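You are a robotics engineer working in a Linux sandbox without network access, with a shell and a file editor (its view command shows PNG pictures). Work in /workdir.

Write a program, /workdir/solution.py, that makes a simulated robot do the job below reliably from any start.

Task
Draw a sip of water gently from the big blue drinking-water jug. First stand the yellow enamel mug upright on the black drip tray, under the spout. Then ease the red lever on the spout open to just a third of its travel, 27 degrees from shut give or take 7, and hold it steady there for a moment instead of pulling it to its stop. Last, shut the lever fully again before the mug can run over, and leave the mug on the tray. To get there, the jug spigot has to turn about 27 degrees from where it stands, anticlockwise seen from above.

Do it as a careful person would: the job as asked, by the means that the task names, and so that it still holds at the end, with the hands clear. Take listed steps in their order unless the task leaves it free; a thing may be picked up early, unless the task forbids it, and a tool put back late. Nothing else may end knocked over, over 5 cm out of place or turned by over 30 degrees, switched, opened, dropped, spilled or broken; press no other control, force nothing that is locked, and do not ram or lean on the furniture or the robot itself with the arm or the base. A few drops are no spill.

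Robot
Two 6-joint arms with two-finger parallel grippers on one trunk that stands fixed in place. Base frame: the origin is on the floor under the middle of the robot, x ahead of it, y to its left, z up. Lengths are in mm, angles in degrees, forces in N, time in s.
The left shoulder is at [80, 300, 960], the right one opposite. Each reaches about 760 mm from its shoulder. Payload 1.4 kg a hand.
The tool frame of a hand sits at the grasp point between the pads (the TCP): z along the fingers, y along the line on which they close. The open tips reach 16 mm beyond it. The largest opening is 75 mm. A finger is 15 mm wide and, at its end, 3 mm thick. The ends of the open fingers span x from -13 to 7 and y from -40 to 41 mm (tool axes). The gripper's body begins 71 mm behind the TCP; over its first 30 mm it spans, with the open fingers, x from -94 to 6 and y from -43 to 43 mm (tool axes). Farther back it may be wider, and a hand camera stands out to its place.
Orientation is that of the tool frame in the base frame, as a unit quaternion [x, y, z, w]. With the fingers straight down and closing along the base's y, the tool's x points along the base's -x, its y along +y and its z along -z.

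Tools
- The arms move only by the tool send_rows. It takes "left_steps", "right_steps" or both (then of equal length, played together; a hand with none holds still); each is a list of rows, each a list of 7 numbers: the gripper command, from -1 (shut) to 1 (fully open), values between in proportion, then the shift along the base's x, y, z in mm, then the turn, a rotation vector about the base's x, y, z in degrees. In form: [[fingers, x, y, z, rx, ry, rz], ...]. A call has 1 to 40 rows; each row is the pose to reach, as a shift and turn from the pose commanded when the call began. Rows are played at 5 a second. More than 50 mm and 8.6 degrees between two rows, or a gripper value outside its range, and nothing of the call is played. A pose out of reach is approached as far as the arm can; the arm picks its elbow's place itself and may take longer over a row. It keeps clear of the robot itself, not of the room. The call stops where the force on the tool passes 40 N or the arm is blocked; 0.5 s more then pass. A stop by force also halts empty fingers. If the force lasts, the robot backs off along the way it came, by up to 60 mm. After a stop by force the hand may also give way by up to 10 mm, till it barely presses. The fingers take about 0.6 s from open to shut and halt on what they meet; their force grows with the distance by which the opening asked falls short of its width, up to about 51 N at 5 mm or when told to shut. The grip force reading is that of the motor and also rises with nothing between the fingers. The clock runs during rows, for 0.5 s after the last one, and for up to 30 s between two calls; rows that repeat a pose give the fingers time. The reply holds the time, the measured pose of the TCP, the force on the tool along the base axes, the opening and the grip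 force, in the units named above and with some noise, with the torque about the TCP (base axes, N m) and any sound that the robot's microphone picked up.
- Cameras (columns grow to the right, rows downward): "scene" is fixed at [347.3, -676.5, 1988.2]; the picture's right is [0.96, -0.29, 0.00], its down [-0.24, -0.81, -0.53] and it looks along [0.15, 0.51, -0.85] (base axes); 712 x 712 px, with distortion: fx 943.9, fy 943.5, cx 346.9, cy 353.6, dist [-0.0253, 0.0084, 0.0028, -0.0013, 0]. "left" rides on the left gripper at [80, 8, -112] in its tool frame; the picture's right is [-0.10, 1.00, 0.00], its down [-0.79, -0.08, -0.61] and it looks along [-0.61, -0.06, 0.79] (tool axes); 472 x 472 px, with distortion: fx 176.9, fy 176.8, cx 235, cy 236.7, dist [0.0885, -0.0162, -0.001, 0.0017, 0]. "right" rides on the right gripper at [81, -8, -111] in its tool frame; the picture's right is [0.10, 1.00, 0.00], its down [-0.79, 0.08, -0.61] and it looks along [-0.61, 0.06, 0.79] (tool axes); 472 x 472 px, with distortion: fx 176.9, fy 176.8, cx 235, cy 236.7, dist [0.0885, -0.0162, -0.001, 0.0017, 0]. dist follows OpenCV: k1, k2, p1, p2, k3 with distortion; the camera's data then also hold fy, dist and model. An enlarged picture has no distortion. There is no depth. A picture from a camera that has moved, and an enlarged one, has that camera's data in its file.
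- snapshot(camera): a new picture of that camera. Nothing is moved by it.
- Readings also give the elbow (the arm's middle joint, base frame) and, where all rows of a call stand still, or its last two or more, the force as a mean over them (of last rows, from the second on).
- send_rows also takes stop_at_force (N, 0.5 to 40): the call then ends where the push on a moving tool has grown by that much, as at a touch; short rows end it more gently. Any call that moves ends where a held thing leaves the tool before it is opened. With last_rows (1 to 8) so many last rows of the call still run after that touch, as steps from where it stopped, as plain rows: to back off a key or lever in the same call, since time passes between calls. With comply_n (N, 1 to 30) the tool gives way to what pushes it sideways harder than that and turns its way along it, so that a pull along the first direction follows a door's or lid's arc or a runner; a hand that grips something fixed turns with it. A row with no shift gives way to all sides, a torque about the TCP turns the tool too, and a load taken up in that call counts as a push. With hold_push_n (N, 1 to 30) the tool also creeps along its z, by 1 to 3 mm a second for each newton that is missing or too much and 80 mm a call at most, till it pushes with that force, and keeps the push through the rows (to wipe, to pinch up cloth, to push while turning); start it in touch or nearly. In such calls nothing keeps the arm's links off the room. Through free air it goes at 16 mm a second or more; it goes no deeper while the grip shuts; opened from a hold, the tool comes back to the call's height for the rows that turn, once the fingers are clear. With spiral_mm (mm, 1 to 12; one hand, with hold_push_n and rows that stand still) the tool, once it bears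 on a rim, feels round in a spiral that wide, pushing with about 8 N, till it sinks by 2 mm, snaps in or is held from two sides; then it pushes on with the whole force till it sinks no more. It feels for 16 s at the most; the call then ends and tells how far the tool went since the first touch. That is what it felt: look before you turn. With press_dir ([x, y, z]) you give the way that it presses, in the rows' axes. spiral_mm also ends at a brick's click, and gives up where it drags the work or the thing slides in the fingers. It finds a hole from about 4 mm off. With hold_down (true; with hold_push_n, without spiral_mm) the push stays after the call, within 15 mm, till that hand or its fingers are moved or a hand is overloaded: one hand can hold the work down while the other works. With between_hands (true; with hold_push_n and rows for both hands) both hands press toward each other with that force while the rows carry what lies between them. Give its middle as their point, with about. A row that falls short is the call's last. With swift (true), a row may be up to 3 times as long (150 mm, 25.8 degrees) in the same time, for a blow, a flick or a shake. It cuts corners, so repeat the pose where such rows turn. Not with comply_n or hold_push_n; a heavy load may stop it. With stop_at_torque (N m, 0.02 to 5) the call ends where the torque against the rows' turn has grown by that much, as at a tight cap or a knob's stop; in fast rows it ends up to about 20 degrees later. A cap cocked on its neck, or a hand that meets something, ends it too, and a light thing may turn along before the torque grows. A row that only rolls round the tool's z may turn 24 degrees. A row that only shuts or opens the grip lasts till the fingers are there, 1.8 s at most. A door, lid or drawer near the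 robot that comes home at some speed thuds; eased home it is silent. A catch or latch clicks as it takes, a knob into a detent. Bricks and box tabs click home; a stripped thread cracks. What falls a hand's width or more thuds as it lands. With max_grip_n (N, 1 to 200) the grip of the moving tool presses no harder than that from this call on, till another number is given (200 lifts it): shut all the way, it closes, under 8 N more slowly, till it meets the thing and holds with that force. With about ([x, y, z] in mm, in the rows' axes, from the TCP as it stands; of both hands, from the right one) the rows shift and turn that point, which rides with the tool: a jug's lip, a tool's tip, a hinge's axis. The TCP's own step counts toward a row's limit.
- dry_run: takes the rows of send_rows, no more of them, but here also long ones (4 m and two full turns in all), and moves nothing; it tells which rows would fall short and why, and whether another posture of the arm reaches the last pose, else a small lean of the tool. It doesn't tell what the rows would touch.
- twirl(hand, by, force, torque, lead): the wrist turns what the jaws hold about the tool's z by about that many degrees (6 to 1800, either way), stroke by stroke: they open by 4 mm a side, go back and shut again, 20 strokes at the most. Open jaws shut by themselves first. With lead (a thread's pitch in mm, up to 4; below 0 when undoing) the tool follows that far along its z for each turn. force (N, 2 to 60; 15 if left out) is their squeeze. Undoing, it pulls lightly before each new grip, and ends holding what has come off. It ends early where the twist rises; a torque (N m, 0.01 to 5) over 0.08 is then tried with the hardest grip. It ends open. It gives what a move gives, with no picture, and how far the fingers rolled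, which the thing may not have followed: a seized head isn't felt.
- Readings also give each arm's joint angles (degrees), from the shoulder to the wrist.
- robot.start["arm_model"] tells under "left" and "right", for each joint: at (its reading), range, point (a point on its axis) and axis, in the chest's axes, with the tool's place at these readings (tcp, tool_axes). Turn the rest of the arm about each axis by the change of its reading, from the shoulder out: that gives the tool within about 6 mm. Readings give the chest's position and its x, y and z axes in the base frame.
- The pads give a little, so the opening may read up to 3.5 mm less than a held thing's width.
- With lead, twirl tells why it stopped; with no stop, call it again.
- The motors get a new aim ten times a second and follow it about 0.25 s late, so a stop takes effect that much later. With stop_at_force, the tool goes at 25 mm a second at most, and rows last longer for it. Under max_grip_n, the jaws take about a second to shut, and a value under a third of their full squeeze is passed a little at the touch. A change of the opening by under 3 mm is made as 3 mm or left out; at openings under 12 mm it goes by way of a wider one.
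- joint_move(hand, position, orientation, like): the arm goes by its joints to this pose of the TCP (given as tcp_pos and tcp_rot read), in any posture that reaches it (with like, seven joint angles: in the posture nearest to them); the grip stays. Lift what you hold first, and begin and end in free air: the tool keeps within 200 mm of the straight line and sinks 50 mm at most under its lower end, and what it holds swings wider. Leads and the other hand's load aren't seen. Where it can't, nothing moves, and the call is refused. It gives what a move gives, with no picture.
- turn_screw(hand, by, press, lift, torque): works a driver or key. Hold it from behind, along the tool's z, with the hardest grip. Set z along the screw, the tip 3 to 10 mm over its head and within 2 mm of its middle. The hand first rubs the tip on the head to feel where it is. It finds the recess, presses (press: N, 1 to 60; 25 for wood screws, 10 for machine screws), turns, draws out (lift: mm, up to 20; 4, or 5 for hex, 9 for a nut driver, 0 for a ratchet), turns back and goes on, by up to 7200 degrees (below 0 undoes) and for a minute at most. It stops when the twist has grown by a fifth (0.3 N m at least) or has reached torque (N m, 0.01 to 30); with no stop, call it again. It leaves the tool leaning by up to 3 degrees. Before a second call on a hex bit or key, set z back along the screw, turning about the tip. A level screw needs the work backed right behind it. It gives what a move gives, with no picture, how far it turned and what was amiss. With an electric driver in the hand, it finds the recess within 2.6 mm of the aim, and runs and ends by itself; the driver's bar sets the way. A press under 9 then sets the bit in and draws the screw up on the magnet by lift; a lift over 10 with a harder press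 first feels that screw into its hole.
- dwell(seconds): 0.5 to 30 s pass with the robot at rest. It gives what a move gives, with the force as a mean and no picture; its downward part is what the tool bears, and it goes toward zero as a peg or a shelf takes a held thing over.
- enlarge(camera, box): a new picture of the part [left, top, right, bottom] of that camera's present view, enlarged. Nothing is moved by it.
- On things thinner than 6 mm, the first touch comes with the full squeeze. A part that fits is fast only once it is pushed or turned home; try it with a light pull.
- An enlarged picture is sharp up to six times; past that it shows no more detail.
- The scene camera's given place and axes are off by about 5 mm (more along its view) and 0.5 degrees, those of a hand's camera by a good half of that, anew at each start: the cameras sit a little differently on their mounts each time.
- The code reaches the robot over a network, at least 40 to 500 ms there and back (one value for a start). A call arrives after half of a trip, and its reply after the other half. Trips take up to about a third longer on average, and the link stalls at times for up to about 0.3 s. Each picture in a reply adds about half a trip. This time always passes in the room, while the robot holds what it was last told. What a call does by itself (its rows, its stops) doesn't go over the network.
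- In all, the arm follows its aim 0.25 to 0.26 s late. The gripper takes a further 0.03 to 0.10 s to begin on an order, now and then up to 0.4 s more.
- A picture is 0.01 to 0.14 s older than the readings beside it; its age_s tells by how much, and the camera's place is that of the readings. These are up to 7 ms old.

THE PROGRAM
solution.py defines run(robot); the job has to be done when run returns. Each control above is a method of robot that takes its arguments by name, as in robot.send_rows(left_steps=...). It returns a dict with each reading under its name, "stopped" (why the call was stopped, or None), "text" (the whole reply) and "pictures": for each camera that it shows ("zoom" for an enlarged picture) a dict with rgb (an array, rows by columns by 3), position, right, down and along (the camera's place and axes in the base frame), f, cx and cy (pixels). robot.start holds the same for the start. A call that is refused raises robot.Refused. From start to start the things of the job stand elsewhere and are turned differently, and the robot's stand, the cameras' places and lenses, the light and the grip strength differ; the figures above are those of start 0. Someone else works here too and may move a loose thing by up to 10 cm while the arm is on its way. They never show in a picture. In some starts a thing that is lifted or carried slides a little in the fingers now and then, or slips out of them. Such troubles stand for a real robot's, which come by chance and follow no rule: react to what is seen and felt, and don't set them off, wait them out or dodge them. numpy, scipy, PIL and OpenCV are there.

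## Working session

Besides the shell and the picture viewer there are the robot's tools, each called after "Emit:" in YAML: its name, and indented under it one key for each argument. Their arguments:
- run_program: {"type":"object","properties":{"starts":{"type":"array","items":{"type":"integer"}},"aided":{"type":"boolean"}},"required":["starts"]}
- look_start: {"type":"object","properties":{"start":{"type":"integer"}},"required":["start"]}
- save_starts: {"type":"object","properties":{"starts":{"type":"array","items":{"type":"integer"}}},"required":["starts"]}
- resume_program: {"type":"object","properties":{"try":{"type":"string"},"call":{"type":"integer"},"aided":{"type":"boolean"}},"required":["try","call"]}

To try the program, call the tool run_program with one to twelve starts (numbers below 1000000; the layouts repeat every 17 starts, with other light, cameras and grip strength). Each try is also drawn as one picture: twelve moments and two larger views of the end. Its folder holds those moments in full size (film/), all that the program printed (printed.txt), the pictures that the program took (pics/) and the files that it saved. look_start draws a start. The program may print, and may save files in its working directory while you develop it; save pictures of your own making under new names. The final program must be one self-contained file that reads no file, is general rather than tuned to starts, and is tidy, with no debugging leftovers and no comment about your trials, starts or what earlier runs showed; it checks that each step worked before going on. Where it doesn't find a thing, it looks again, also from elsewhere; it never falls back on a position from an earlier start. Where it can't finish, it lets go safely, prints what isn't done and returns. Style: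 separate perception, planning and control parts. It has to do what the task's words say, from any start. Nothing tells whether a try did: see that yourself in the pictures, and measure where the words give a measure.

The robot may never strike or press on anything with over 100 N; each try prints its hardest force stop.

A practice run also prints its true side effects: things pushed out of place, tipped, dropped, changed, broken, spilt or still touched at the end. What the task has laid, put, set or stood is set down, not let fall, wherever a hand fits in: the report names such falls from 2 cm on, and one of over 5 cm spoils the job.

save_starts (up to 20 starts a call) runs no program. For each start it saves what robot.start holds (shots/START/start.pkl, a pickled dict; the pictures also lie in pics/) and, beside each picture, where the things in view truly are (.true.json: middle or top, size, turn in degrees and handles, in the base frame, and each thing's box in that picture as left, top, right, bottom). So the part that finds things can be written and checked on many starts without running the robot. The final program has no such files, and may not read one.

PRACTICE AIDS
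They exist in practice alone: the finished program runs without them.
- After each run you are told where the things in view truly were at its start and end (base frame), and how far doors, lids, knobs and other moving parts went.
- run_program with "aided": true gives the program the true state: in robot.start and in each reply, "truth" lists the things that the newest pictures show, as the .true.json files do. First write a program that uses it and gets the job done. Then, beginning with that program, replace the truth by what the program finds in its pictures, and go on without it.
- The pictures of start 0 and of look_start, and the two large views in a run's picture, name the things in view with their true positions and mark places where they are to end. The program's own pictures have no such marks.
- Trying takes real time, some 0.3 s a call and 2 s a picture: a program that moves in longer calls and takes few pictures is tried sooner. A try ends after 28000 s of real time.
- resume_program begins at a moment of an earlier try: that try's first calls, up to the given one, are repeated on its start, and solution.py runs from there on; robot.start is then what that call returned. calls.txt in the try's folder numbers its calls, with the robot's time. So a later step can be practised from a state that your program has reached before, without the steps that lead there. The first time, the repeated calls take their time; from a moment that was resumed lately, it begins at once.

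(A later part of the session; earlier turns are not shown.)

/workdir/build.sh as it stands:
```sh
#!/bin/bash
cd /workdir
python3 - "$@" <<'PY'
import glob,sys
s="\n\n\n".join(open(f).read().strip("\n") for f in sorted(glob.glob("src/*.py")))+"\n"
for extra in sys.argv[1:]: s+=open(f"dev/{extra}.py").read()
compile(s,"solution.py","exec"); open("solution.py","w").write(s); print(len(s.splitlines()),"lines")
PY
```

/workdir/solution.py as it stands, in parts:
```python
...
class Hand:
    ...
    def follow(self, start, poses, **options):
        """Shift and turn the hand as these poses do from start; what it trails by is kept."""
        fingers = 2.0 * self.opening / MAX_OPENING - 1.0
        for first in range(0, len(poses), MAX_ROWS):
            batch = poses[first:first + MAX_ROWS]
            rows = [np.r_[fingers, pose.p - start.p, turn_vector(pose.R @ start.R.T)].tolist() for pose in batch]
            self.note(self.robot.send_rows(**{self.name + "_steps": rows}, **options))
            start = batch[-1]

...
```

```bash
cd /workdir; ls runs/006_start0; sed 's/send_rows/rows/; s/  */ /g' runs/006_start0/log.txt | cut -c1-230
```

```text
calls.txt
film
film.png
log.txt
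pics
printed.txt
solution.py
 1 rows views>park>move t1.2 r n3 d[ 0. 0. 60.] p[ 396.9 -296.1 937.7] az-0.2 tilt0.7 roll0.5 w75.0 F[ 0.4 0.5 -1.4] | MUG [580.6 142.7 840. ] y-74 t0 z800.0 | LEV 0.0
 2 rows views>park>travel t4.8 r n14 d[ -55.1 -187.4 82. ] p[ 346.1 -482.2 1025.1] az-34.3 tilt50.2 roll0.2 w75.0 F[2.8 0. 1.8] | MUG [580.6 142.7 840. ] y-74 t0 z800.0 | LEV 0.0
 3 rows views>park>move t6.1 l n3 d[ 0. 0. 60.] p[398.5 300.9 938.9] az0.1 tilt0.8 roll-0.7 w75.0 F[-0.5 0.1 -1.1] | MUG [580.6 142.7 840. ] y-74 t0 z800.0 | LEV 0.0
 4 rows views>park>travel t9.6 l n14 d[-56.5 183.1 81. ] p[ 343.7 482.2 1024.1] az34.5 tilt50.0 roll0.2 w75.0 F[4.8 1.1 3.2] | MUG [580.6 142.7 840. ] y-74 t0 z800.0 | LEV 0.0
 5 snapshot survey>views>scene | MUG [580.6 142.7 840. ] y-74 t0 z800.0 | LEV 0.0
 find_lever [ 735.4 -63.8 1048. ] rv[ 0. 0. -0.4] s1.00 
 find_tray [726.4 -65. 800. ] rv[ 0. 0. -0.1] s0.94 
 find_mug [582. 136.5 802. ] rv[0. 0. 0.] s0.79 
 spot_mug foot[-144.6 199.4 0. ] h-76.0 
 choose_transfer right Transfer(cost=np.float64(4.229716003524314), side=1, tilt=68.0, pick_azimuth=np.float64(40.0), place_azimuth=np.float64(30.0)) [ 0. -0. 0.] 
 6 rows move_mug>meet_lever>travel t16.1 r n23 d[276.4 419.1 22.8] p[ 618.7 -69.2 1052.6] az-0.7 tilt80.6 roll0.2 w49.9 F[-5.3 -3. -0.3] | MUG [580.6 142.7 840. ] y-74 t0 z800.0 | LEV 0.0
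 7 rows meet_lever>travel>move t16.9 r n1 d[ 3.7 6.1 -4.6] p[ 623.1 -62.1 1048.4] az-0.6 tilt80.5 roll0.4 w49.9 F[-8.7 -6.7 -1.8] | MUG [580.6 142.7 840. ] y-74 t0 z800.0 | LEV 0.0
 8 enlarge meet_lever>calibrate_camera>view | MUG [580.6 142.7 840. ] y-74 t0 z800.0 | LEV 0.0
 find_fingers [3.3 0.1 3.3] 
 9 enlarge meet_lever>see_lever>view | MUG [580.6 142.7 840. ] y-74 t0 z800.0 | LEV 0.0
 find_lever_ahead [ 719.8 -60.8 1076.4] rv[ 6.1 -3.9 -2.4] s1.00 
 10 rows move_mug>meet_lever>move t19.1 r n5 d[22.1 4.8 27.3] p[ 644.9 -55. 1076.6] az-2.4 tilt80.2 roll0.0 w49.9 F[-5.4 -4.4 -1.9] | MUG [580.6 142.7 840. ] y-74 t0 z800.0 | LEV 0.0
 11 enlarge meet_lever>see_lever>view | MUG [580.6 142.7 840. ] y-74 t0 z800.0 | LEV 0.0
 find_lever_ahead [ 721.1 -57.1 1073.9] rv[ 6. -4.4 -2.3] s1.00 
 12 rows _run_code>move_mug>move t20.5 r n2 d[-37. 3.2 -2.3] p[ 612. -49.9 1059.8] az-2.4 tilt78.6 roll-1.3 w49.9 F[6.8 2.9 1.9] | MUG [580.6 142.7 840. ] y-74 t0 z800.0 | LEV 0.0
 13 rows _run_code>move_mug>move t21.3 r n1 d[-3.8 -2.2 14.1] p[ 607.6 -53.1 1077.3] az-2.7 tilt80.1 roll0.3 w49.9 F[4.8 3.4 0.9] | MUG [580.6 142.7 840. ] y-74 t0 z800.0 | LEV 0.0
 14 rows move_mug>meet_mug>travel t30.3 r n40 d[-87.8 162.4 -62.7] p[ 519.1 105.4 1029.2] az33.3 tilt78.0 roll-0.2 w34.0 F[2.8 0.8 2.2] | MUG [580.6 142.7 840. ] y-74 t0 z800.0 | LEV 0.0
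 15 rows move_mug>meet_mug>travel t32.5 r n8 d[-38.2 10.6 -75. ] p[481.2 118.2 953.6] az39.0 tilt69.7 roll0.2 w34.0 F[1. 0.7 1.5] | MUG [580.6 142.7 840. ] y-74 t0 z800.0 | LEV 0.0
 16 rows meet_mug>travel>move t33.4 r n1 d[ 0.1 2. -13.6] p[478.6 120. 935.3] az40.1 tilt67.5 roll0.4 w34.0 F[-2.2 -2.7 1. ] | MUG [580.6 142.7 840. ] y-74 t0 z800.0 | LEV 0.0
 17 rows meet_mug>travel>move t34.3 r n1 d[2.7 0.2 4.7] p[480.4 120.9 938.7] az40.1 tilt67.8 roll0.1 w34.0 F[-2.1 -1.6 -0.4] | MUG [580.6 142.7 840. ] y-74 t0 z800.0 | LEV 0.0
 18 snapshot meet_mug>see_mug>view | MUG [580.6 142.7 840. ] y-74 t0 z800.0 | LEV 0.0
 find_mug [570. 165. 828.6] rv[7.4 1.1 0. ] s0.91 
 see_mug [571.4 154.9 826.2] rv[ 2.2 0.3 -0. ] arg-168.0 skew[ 1.7 2.8 -4.1]
 19 rows move_mug>meet_mug>move t37.0 r n9 d[51.4 47.5 -8.4] p[531.7 169.5 934.3] az40.6 tilt71.4 roll3.6 w34.0 F[-5.2 -4.4 -0.2] | MUG [580.6 142.7 840. ] y-74 t0 z800.0 | LEV 0.0
 20 rows move_mug>meet_mug>move t37.9 r n1 d[ 0.4 -1.4 -4.2] p[531.5 169.4 929.6] az39.9 tilt70.6 roll4.7 w34.0 F[-6.1 -6. -0.5] | MUG [580.6 142.7 840. ] y-74 t0 z800.0 | LEV 0.0
 21 snapshot meet_mug>see_mug>view | MUG [580.6 142.7 840. ] y-74 t0 z800.0 | LEV 0.0
 find_mug [567.9 154.6 826.1] rv[ 4. -0.6 0. ] s0.91 
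 see_mug [567.3 149.6 826.7] rv[ 1.2 -0.2 -0. ] arg-104.0 skew[ 2.5 4.9 -5.9]
 22 rows move_mug>meet_mug>move t39.6 r n4 d[ 13.9 10.5 -24.5] p[544.1 179.7 904.3] az40.4 tilt72.5 roll6.0 w34.0 F[-0.9 -0.2 0. ] | MUG [580.6 142.7 840. ] y-74 t0 z800.0 | LEV 0.0
 23 snapshot meet_mug>see_mug>view | MUG [580.6 142.7 840. ] y-74 t0 z800.0 | LEV 0.0
 find_mug [566.2 150.7 828. ] rv[ 2.1 -0.4 0. ] s0.84 
 see_mug [565.8 150.6 827.9] rv[ 2.1 -0.1 0. ] arg-104.0 skew[ 2.4 5.1 -5.7]
 24 rows move_mug>meet_mug>move t40.8 r n1 d[-1. 0.3 1.8] p[546.6 181.8 909.8] az40.4 tilt73.9 roll6.2 w34.0 F[1.5 3. 1.2] | MUG [580.6 142.7 840. ] y-74 t0 z800.0 | LEV 0.0
 25 rows move_mug>meet_mug>move t41.6 r n1 d[-2.4 -2.3 -4. ] p[543.3 179. 900.2] az40.4 tilt73.0 roll6.2 w34.0 F[2.2 3.2 0.4] | MUG [580.6 142.7 840. ] y-74 t0 z800.0 | LEV 0.0
 26 rows move_mug>meet_mug>move t42.5 r n1 d[0.9 0.5 5.6] p[543.2 178.5 900.2] az40.3 tilt72.8 roll6.2 w34.0 F[ 0.1 0.9 -0.9] | MUG [580.6 142.7 840. ] y-74 t0 z800.0 | LEV 0.0
 27 rows move_mug>meet_mug>move t43.4 r n1 d[1. 1. 5.6] p[543.3 178.2 900.2] az40.2 tilt72.7 roll6.2 w34.0 F[-2.6 -2.6 -1.4] | MUG [580.6 142.7 840. ] y-74 t0 z800.0 | LEV 0.0
 28 rows _run_code>move_mug>grip t44.8 r n3 d[0. 0. 0.] p[544.3 179. 903.4] az40.3 tilt73.2 roll6.0 w8.3 F[-1.4 -1.4 0.6] | MUG [581.6 143.2 842. ] y-80 t5 z797.0 | LEV 0.0
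 29 snapshot carry_mug>check_hold>view | MUG [581.6 143.2 842. ] y-80 t5 z797.0 | LEV 0.0
 check_hold [ 66. -35.3 28.4] rv[ 40.9 -111.1 -24. ] world [568.6 152.9 831.1] lean 4.8
 30 rows move_mug>carry_mug>move t46.3 r n3 d[-0. -0.2 21. ] p[542.6 176.5 907.9] az40.2 tilt71.4 roll6.0 w6.4 F[ 0.7 0.8 -2.2] | MUG [584. 144.8 843. ] y-75 t8 z794.0 | LEV 0.0
 31 rows move_mug>carry_mug>move t47.8 r n3 d[ 2.1 2.4 16. ] p[541.9 176.5 914.6] az40.3 tilt71.5 roll6.1 w5.3 F[-4. -3.6 -3. ] | MUG [587.3 147.3 850. ] y-70 t12 z798.0 | LEV 0.0
 32 rows move_mug>carry_mug>move t48.9 r n2 d[2.8 2.4 9.3] p[544.8 179.1 924. ] az40.3 tilt73.1 roll6.3 w5.3 F[-1.2 0.5 -2.9] | MUG [590.3 150.3 859. ] y-70 t13 z806.0 | LEV 0.0
 33 snapshot carry_mug>check_hold>view | MUG [590.3 150.3 859. ] y-70 t13 z806.0 | LEV 0.0
 check_hold [ 59.1 -37.2 44.9] rv[ 43.9 -120.2 -21.2] world [583.3 163.1 852.2] lean 14.4
 34 rows move_mug>carry_mug>move t51.2 r n7 d[ -0.4 -50.1 5.8] p[545.5 132.4 937. ] az38.8 tilt73.8 roll6.6 w5.3 F[ 5.8 5.4 -2.2] | MUG [590. 104.5 872. ] y-72 t14 z818.0 | LEV 0.0
 35 rows move_mug>carry_mug>move t52.2 r n2 d[-1. -3.5 -7.2] p[544.3 129.1 930. ] az38.6 tilt73.4 roll6.2 w5.3 F[ 5. 4.8 -2.3] | MUG [589. 101.5 866. ] y-72 t14 z812.0 | LEV 0.0
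 36 snapshot carry_mug>check_hold>view | MUG [589. 101.5 866. ] y-72 t14 z812.0 | LEV 0.0
 check_hold [ 58.9 -37.3 45. ] rv[ 43.9 -120.6 -21.3] world [583.1 112.3 858.4] lean 15.0
 37 rows move_mug>carry_mug>move t54.4 r n6 d[ 17.1 -37.9 -0.1] p[561.4 92.6 930.6] az36.9 tilt73.4 roll6.0 w5.3 F[ 4.2 5.1 -2.8] | MUG [604.6 63.7 867. ] y-74 t14 z814.0 | LEV 0.0
 38 snapshot carry_mug>check_hold>view | MUG [604.6 63.7 867. ] y-74 t14 z814.0 | LEV 0.0
 check_hold [ 58.8 -37.4 45. ] rv[ 43.8 -120.7 -21.5] world [599.9 74.1 859. ] lean 14.9
 39 rows move_mug>carry_mug>move t56.5 r n6 d[ 17.5 -38.8 -0.6] p[579.3 53.2 929.5] az35.6 tilt73.5 roll6.1 w5.3 F[ 5.3 3.6 -2.8] | MUG [621. 24.8 866. ] y-75 t14 z812.0 | LEV 0.0
 40 snapshot carry_mug>check_hold>view | MUG [621. 24.8 866. ] y-75 t14 z812.0 | LEV 0.0
 check_hold [ 58.9 -37.2 44.8] rv[ 44. -120.6 -21.2] world [616.8 34.2 857.9] lean 15.1
 41 rows move_mug>carry_mug>move t58.6 r n6 d[ 17.8 -37.3 0.5] p[599.3 15.4 933.2] az33.7 tilt73.6 roll6.4 w5.3 F[ 5.1 2.6 -3.3] | MUG [640.6 -13. 870. ] y-77 t14 z816.0 | LEV 0.0
 42 rows move_mug>carry_mug>move t59.4 r n1 d[-2.2 0.5 -3.4] p[596.6 15.4 928.8] az33.7 tilt73.1 roll6.0 w5.3 F[ 4.6 1.7 -0.6] | MUG [638.6 -15. 867. ] y-77 t14 z813.0 | LEV 0.0
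 43 snapshot carry_mug>check_hold>view | MUG [638.6 -15. 867. ] y-77 t14 z813.0 | LEV 0.0
 check_hold [ 59. -37.2 44.9] rv[ 43.9 -120.5 -21.3] world [634.2 -6. 857.4] lean 14.7
 44 rows move_mug>carry_mug>move t61.6 r n6 d[ 17.1 -36.5 1. ] p[612.4 -19.7 928.6] az31.8 tilt73.1 roll6.3 w5.3 F[ 3.5 2. -2.3] | MUG [652.3 -48.9 866. ] y-79 t14 z812.0 | LEV 0.0
 45 snapshot carry_mug>check_hold>view | MUG [652.3 -48.9 866. ] y-79 t14 z812.0 | LEV 0.0
 check_hold [ 58.9 -37.2 44.9] rv[ 44. -120.6 -21.2] world [648.7 -41.5 856.7] lean 14.7
 46 rows move_mug>carry_mug>move t63.7 r n6 d[ 19.4 -39.6 1.5] p[628.8 -60.8 928.5] az30.3 tilt73.0 roll6.6 w5.3 F[-1.9 0.7 -2.9] | MUG [666.9 -88.7 866. ] y-81 t14 z812.0 | LEV 0.0
 47 snapshot carry_mug>check_hold>view | MUG [666.9 -88.7 866. ] y-81 t14 z812.0 | LEV 0.0
 check_hold [ 58.9 -37.2 44.9] rv[ 44.2 -120.6 -21. ] world [664.4 -83. 856.6] lean 14.8
 48 rows move_mug>carry_mug>move t65.4 r n4 d[24.4 13.8 1.4] p[655.7 -49. 944.5] az30.7 tilt74.9 roll5.6 w5.3 F[-7.3 -2.3 -1.2] | MUG [696.6 -79.8 884. ] y-80 t16 z829.0 | LEV 0.0
 49 rows move_mug>carry_mug>move t66.5 r n2 d[ -1.8 1.8 -14.6] p[654.1 -48.9 932.5] az30.6 tilt73.2 roll5.9 w5.3 F[-4.1 -2.4 -1.1] | MUG [693.6 -80.8 872. ] y-80 t14 z817.0 | LEV 0.0
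 50 snapshot carry_mug>check_hold>view | MUG [693.6 -80.8 872. ] y-80 t14 z817.0 | LEV 0.0
 check_hold [ 58.8 -37.2 44.9] rv[ 44.2 -120.7 -21. ] world [690.1 -71.4 860.9] lean 15.0
 51 rows move_mug>carry_mug>move t68.2 r n4 d[ 21.1 14.3 -11.3] p[676. -33.9 921. ] az30.6 tilt73.5 roll5.8 w5.3 F[-7.7 -3.9 0. ] | MUG [715.6 -66.8 860. ] y-80 t14 z806.0 | LEV 0.0
 52 snapshot carry_mug>check_hold>view | MUG [715.6 -65.8 860. ] y-80 t14 z806.0 | LEV 0.0
 check_hold [ 58.7 -37.2 44.9] rv[ 44.2 -120.8 -21. ] world [712.2 -56.1 850. ] lean 15.4
 53 rows move_mug>carry_mug>set_down t69.3 r n1 d[ 0. 0. -5.] p[675.8 -33.9 916. ] az30.6 tilt73.1 roll6.0 w5.3 F[-3.8 -1.2 0.6] | MUG [715.6 -66.8 855. ] y-80 t14 z801.0 | LEV 0.0
 54 rows move_mug>carry_mug>set_down t70.2 r n1 d[ 0.3 0.1 -5. ] p[677.5 -33.7 914.1] az30.3 tilt73.7 roll5.7 w5.3 F[2. 1. 2.4] | MUG [717.9 -65.7 854. ] y-81 t15 z799.0 | LEV 0.0
 55 rows move_mug>carry_mug>set_down t71.1 r n1 d[-1.4 -0.1 -5. ] p[677.3 -32.6 911.8] az30.5 tilt73.6 roll5.9 w5.3 F[4. 2. 0.3] | MUG [716.9 -64.7 851. ] y-81 t15 z796.0 | LEV 0.0
 56 rows move_mug>carry_mug>set_down t72.0 r n1 d[-1.2 -1.2 -5. ] p[676.9 -33. 909.6] az30.6 tilt74.5 roll5.7 w5.3 F[3.3 1. 1.6] | MUG [717.6 -64.8 849. ] y-80 t15 z794.0 | LEV 0.0
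 57 rows move_mug>carry_mug>set_down t72.8 r n1 d[-0.8 -0.8 -5. ] p[676.5 -32.2 909.5] az30.7 tilt74.5 roll5.7 w5.3 F[-3.4 -2.1 -2.6] | MUG [717.6 -64.8 849. ] y-80 t15 z794.0 | LEV 0.0
 58 rows move_mug>carry_mug>set_down t73.7 r n1 d[-0.4 -1.6 -5. ] p[677.4 -34.8 908.4] az30.7 tilt74.3 roll5.9 w5.3 F[-5.4 -1.8 2.1] | MUG [717.6 -64.8 849. ] y-80 t15 z794.0 | LEV 0.0
 59 rows move_mug>leave_mug>grip t75.1 r n3 d[0. 0. 0.] p[677.4 -33.6 910.6] az30.8 tilt74.2 roll5.8 w30.4 F[-5. -1.6 0.9] | MUG [726.4 -60.1 844. ] y-67 t0 z804.0 | LEV 0.0
 60 rows move_mug>leave_mug>move t76.2 r n2 d[-4.3 -2.5 12. ] p[676.9 -34.6 911.9] az30.8 tilt73.9 roll5.9 w30.4 F[ 6.5 2.1 -1.2] | MUG [725.5 -58.5 844. ] y-64 t0 z804.0 | LEV 0.0
 61 rows move_mug>leave_mug>move t77.3 r n2 d[-3.8 -1.5 10.7] p[670.2 -36.8 914.4] az30.7 tilt72.9 roll6.1 w30.4 F[ 6.2 2.5 -1.7] | MUG [723.2 -57.1 844. ] y-60 t0 z804.0 | LEV 0.0
 62 rows move_mug>leave_mug>move t78.3 r n2 d[2.9 0.7 8.2] p[670.7 -37.3 915.5] az30.7 tilt73.2 roll6.1 w30.4 F[ 3.1 1.6 -2.1] | MUG [723.2 -57.1 844. ] y-60 t0 z804.0 | LEV 0.0
 63 rows move_mug>leave_mug>move t79.2 r n1 d[2.4 1.2 7.1] p[671.9 -36.2 919.9] az30.9 tilt73.8 roll6.0 w30.4 F[-1.9 -0.8 -0.2] | MUG [723.2 -57.1 844. ] y-60 t0 z804.0 | LEV 0.0
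 64 rows move_mug>leave_mug>move t80.7 r n4 d[-15.2 -9.5 16.7] p[657.4 -43. 942.9] az31.1 tilt74.4 roll5.7 w30.4 F[ 9.4 5.3 -2. ] | MUG [723.2 -57.1 844. ] y-60 t0 z804.0 | LEV 0.0
 65 rows move_mug>leave_mug>move t81.6 r n1 d[-0.7 -2.7 -6.3] p[656.6 -46.3 937.9] az30.8 tilt74.9 roll5.8 w30.4 F[ 3.4 2.6 -3. ] | MUG [723.2 -57.1 844. ] y-60 t0 z804.0 | LEV 0.0
 66 rows move_mug>leave_mug>move t84.1 r n9 d[-52.6 -30.2 34.7] p[605.4 -76.4 972.7] az30.8 tilt74.1 roll6.2 w30.4 F[ 3.7 2.2 -2.3] | MUG [723.2 -57.1 844. ] y-60 t0 z804.0 | LEV 0.0
 67 rows views>park>travel t90.8 r n29 d[-263.5 -407. 47.5] p[ 344.5 -485.1 1030.2] az-35.7 tilt56.5 roll5.6 w75.0 F[1.2 0.2 0.1] | MUG [723.2 -57.1 844. ] y-60 t0 z804.0 | LEV 0.0
 68 snapshot survey>views>scene | MUG [723.2 -57.1 844. ] y-60 t0 z804.0 | LEV 0.0
 find_lever [ 735.3 -63.8 1048. ] rv[ 0. 0. -0.3] s1.00 
 find_tray [726.1 -65.1 800. ] rv[0. 0. 0.] s0.89 
 find_mug [726. -60.6 802. ] rv[0. 0. 0.] s0.74 
 spot_mug foot[0.7 3.1 0. ] h-60.0 
 69 rows work_lever>meet_lever>travel t97.0 r n24 d[263.7 428.6 17.6] p[ 604.3 -59.3 1046.7] az0.8 tilt84.4 roll6.0 w49.9 F[-5. -3.9 0.4] | MUG [723.2 -57.1 844. ] y-60 t0 z804.0 | LEV 0.0
 70 enlarge meet_lever>see_lever>view | MUG [723.2 -57.1 844. ] y-60 t0 z804.0 | LEV 0.0
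 find_lever_ahead [ 717. -61.7 1066.2] rv[ 2.6 0.7 -2.9] s1.00 
 71 rows work_lever>meet_lever>move t99.2 r n6 d[38.6 1.7 19.7] p[ 641.1 -53.5 1070.5] az-0.5 tilt86.2 roll6.6 w49.9 F[-5.1 -3. -1.2] | MUG [723.2 -57.1 844. ] y-60 t0 z804.0 | LEV 0.0
 72 rows work_lever>meet_lever>move t100.0 r n1 d[ 2. -4.4 -4.3] p[ 643.1 -57.6 1066.5] az-1.5 tilt85.3 roll6.0 w49.9 F[-4.5 -2.1 0. ] | MUG [723.2 -57.1 844. ] y-60 t0 z804.0 | LEV 0.0
 73 enlarge meet_lever>see_lever>view | MUG [723.2 -57.1 844. ] y-60 t0 z804.0 | LEV 0.0
 find_lever_ahead [ 718.4 -62.5 1067.6] rv[ 2.2 0.4 -3.2] s1.00 
 74 rows _run_code>work_lever>move t102.0 r n5 d[36.9 -2.4 1.1] p[ 680.4 -61.1 1068.7] az-2.3 tilt85.3 roll5.7 w49.9 F[-10.4 -5.2 -2.6] | MUG [723.2 -57.1 844. ] y-60 t0 z804.0 | LEV 0.0
 75 rows _run_code>work_lever>move t102.8 r n1 d[ 0. 0.7 -1.1] p[ 681.7 -59.6 1068.6] az-1.4 tilt85.2 roll5.8 w49.9 F[-4.7 -2.1 0. ] | MUG [723.2 -57.1 844. ] y-60 t0 z804.0 | LEV 0.0
 76 rows _run_code>work_lever>move t103.7 r n1 d[-1.3 -0.8 -1. ] p[ 680.8 -60.7 1062. ] az-1.5 tilt84.7 roll5.5 w49.9 F[1.3 2.3 2.2] | MUG [723.2 -57.1 844. ] y-60 t0 z804.0 | LEV 0.0
 77 rows _run_code>work_lever>move t104.5 r n1 d[-0.4 0.3 5.6] p[ 681.2 -60.3 1063.9] az-1.5 tilt85.0 roll5.7 w49.9 F[10.1 5.1 1.1] | MUG [723.2 -57.1 844. ] y-60 t0 z804.0 | LEV 0.0
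 78 enlarge work_lever>see_lever>view | MUG [723.2 -57.1 844. ] y-60 t0 z804.0 | LEV 0.0
 find_lever_ahead [ 723.4 -60.2 1071.3] rv[ 1.8 0.7 -3.1] s1.00 
 79 rows _run_code>work_lever>move t105.9 r n2 d[3.8 2.6 7.6] p[ 682.5 -58.6 1078.6] az-1.4 tilt86.0 roll6.2 w49.9 F[-11.1 -5.5 -2. ] | MUG [723.2 -57.1 844. ] y-60 t0 z804.0 | LEV 0.0
 80 rows _run_code>work_lever>move t106.7 r n1 d[ 3. 0.5 -7.3] p[ 684. -58.1 1071. ] az-1.5 tilt85.2 roll5.9 w49.9 F[-4.6 -2.4 -0.3] | MUG [723.2 -57.1 844. ] y-60 t0 z804.0 | LEV 0.0
 81 rows _run_code>work_lever>move t107.6 r n1 d[ 1.5 -0. 0.3] p[ 686.6 -58.1 1072.6] az-1.5 tilt85.3 roll5.9 w49.9 F[-6.8 -3.6 -1.6] | MUG [723.2 -57.1 844. ] y-60 t0 z804.0 | LEV 0.0
 82 rows _run_code>work_lever>move t108.5 r n1 d[-1.1 -0. -1.3] p[ 686.7 -58.1 1072.7] az-1.5 tilt85.3 roll6.0 w49.9 F[-3.8 -1.8 -0.1] | MUG [723.2 -57.1 844. ] y-60 t0 z804.0 | LEV 0.0
 83 enlarge work_lever>see_lever>view | MUG [723.2 -57.1 844. ] y-60 t0 z804.0 | LEV 0.0
 find_lever_ahead [ 723.1 -59.3 1070.8] rv[ 2.4 0.9 -3.2] s1.00 
 84 rows _run_code>work_lever>move t109.7 r n1 d[-2. 1.2 -2.1] p[ 686.2 -57.7 1070.1] az-1.6 tilt85.2 roll5.9 w49.9 F[5.7 3.1 1.1] | MUG [723.2 -57.1 844. ] y-60 t0 z804.0 | LEV 0.0
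 85 rows _run_code>work_lever>move t110.5 r n1 d[-1. 0.5 0.7] p[ 685.2 -55.8 1067.9] az-1.5 tilt85.0 roll5.9 w49.9 F[-3.1 -2.9 -1.9] | MUG [723.2 -57.1 844. ] y-60 t0 z804.0 | LEV 0.0
 86 rows _run_code>work_lever>move t111.4 r n1 d[-0. -1.4 2.9] p[ 685.3 -57.9 1066.9] az-1.7 tilt84.7 roll5.6 w49.9 F[-3.2 -1.5 -0.9] | MUG [723.2 -57.1 844. ] y-60 t0 z804.0 | LEV 0.0
 87 rows _run_code>work_lever>move t112.3 r n1 d[-0.1 0.7 3.9] p[ 685.8 -57.6 1069.4] az-1.5 tilt85.2 roll5.8 w49.9 F[9.3 4.3 2.3] | MUG [723.2 -57.1 844. ] y-60 t0 z804.0 | LEV 0.0
 88 enlarge work_lever>see_lever>view | MUG [723.2 -57.1 844. ] y-60 t0 z804.0 | LEV 0.0
 find_lever_ahead [ 723.1 -58.4 1071.5] rv[ 2.1 0.9 -3.1] s1.00 
 89 snapshot _run_code>work_lever>scene | MUG [723.2 -57.1 844. ] y-60 t0 z804.0 | LEV 0.0
 find_mug [726. -60.5 802. ] rv[0. 0. 0.] s0.75 
 spot_mug foot[0.6 3.3 0. ] h-60.0 
 90 rows work_lever>turn_lever>grip t115.1 r n3 d[0. 0. 0.] p[ 685.8 -56.6 1067.4] az-1.2 tilt85.3 roll6.1 w16.1 F[4.5 2.3 0. ] | MUG [723.2 -57.1 844. ] y-60 t0 z804.0 | LEV -0.0
 91 rows work_lever>turn_lever>swing t117.6 r n9 d[ 1.8 -13.3 0. ] p[ 687.2 -70.4 1068.5] az18.6 tilt85.1 roll6.3 w15.6 F[ 1.1 1.2 -0.3] | MUG [723.2 -57.1 844. ] y-60 t0 z804.0 | LEV 19.6
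 92 rows work_lever>turn_lever>swing t119.0 r n4 d[ 2.2 -5.2 0. ] p[ 688.8 -76. 1068. ] az27.1 tilt85.4 roll5.7 w15.6 F[-2.1 0.1 0.1] | MUG [723.2 -57.1 844. ] y-60 t0 z804.0 | LEV 27.8
 93 dwell work_lever>turn_lever>hold_still | MUG [723.2 -57.1 844. ] y-60 t0 z804.0 | LEV 27.9
 94 rows work_lever>turn_lever>swing t126.2 r n14 d[-4.1 21. 0. ] p[ 684.5 -54. 1066.8] az-2.9 tilt84.5 roll7.1 w16.1 F[-7.8 -5.7 1.1] | MUG [723.2 -57.1 844. ] y-60 t0 z804.0 | LEV -0.0
 95 rows _run_code>work_lever>grip t127.6 r n3 d[0. 0. 0.] p[ 685.3 -57. 1073.4] az-3.9 tilt85.3 roll6.3 w50.1 F[-0.9 -1. 0.6] | MUG [723.2 -57.1 844. ] y-60 t0 z804.0 | LEV -0.0
 96 rows _run_code>work_lever>move t130.3 r n10 d[-74.6 7.3 0. ] p[ 613.9 -47.9 1061.8] az-4.2 tilt84.5 roll5.2 w50.1 F[5.4 3.3 0.4] | MUG [723.2 -57.1 844. ] y-60 t0 z804.0 | LEV -0.0
 97 rows _run_code>work_lever>move t131.4 r n2 d[-3.2 -1.8 11.6] p[ 610.4 -48.9 1075.5] az-4.0 tilt85.6 roll6.2 w50.1 F[4.9 4. 0.7] | MUG [723.2 -57.1 844. ] y-60 t0 z804.0 | LEV -0.0
 98 rows views>park>travel t137.1 r n24 d[-268. -435.1 -55.9] p[ 342.9 -487.5 1030. ] az-36.9 tilt56.4 roll6.2 w75.0 F[ 2.9 -2.6 2.1] | MUG [723.2 -57.1 844. ] y-60 t0 z804.0 | LEV -0.0
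 99 snapshot survey>views>scene | MUG [723.2 -57.1 844. ] y-60 t0 z804.0 | LEV -0.0
 find_lever [ 735.3 -63.8 1048. ] rv[ 0. 0. -0.3] s1.00 
 find_tray [726.1 -65.2 800. ] rv[0. 0. 0.] s0.90 
 find_mug [726.1 -60.6 802. ] rv[0. 0. 0.] s0.74 
 spot_mug foot[0.7 3.2 0. ] h-60.0 
```

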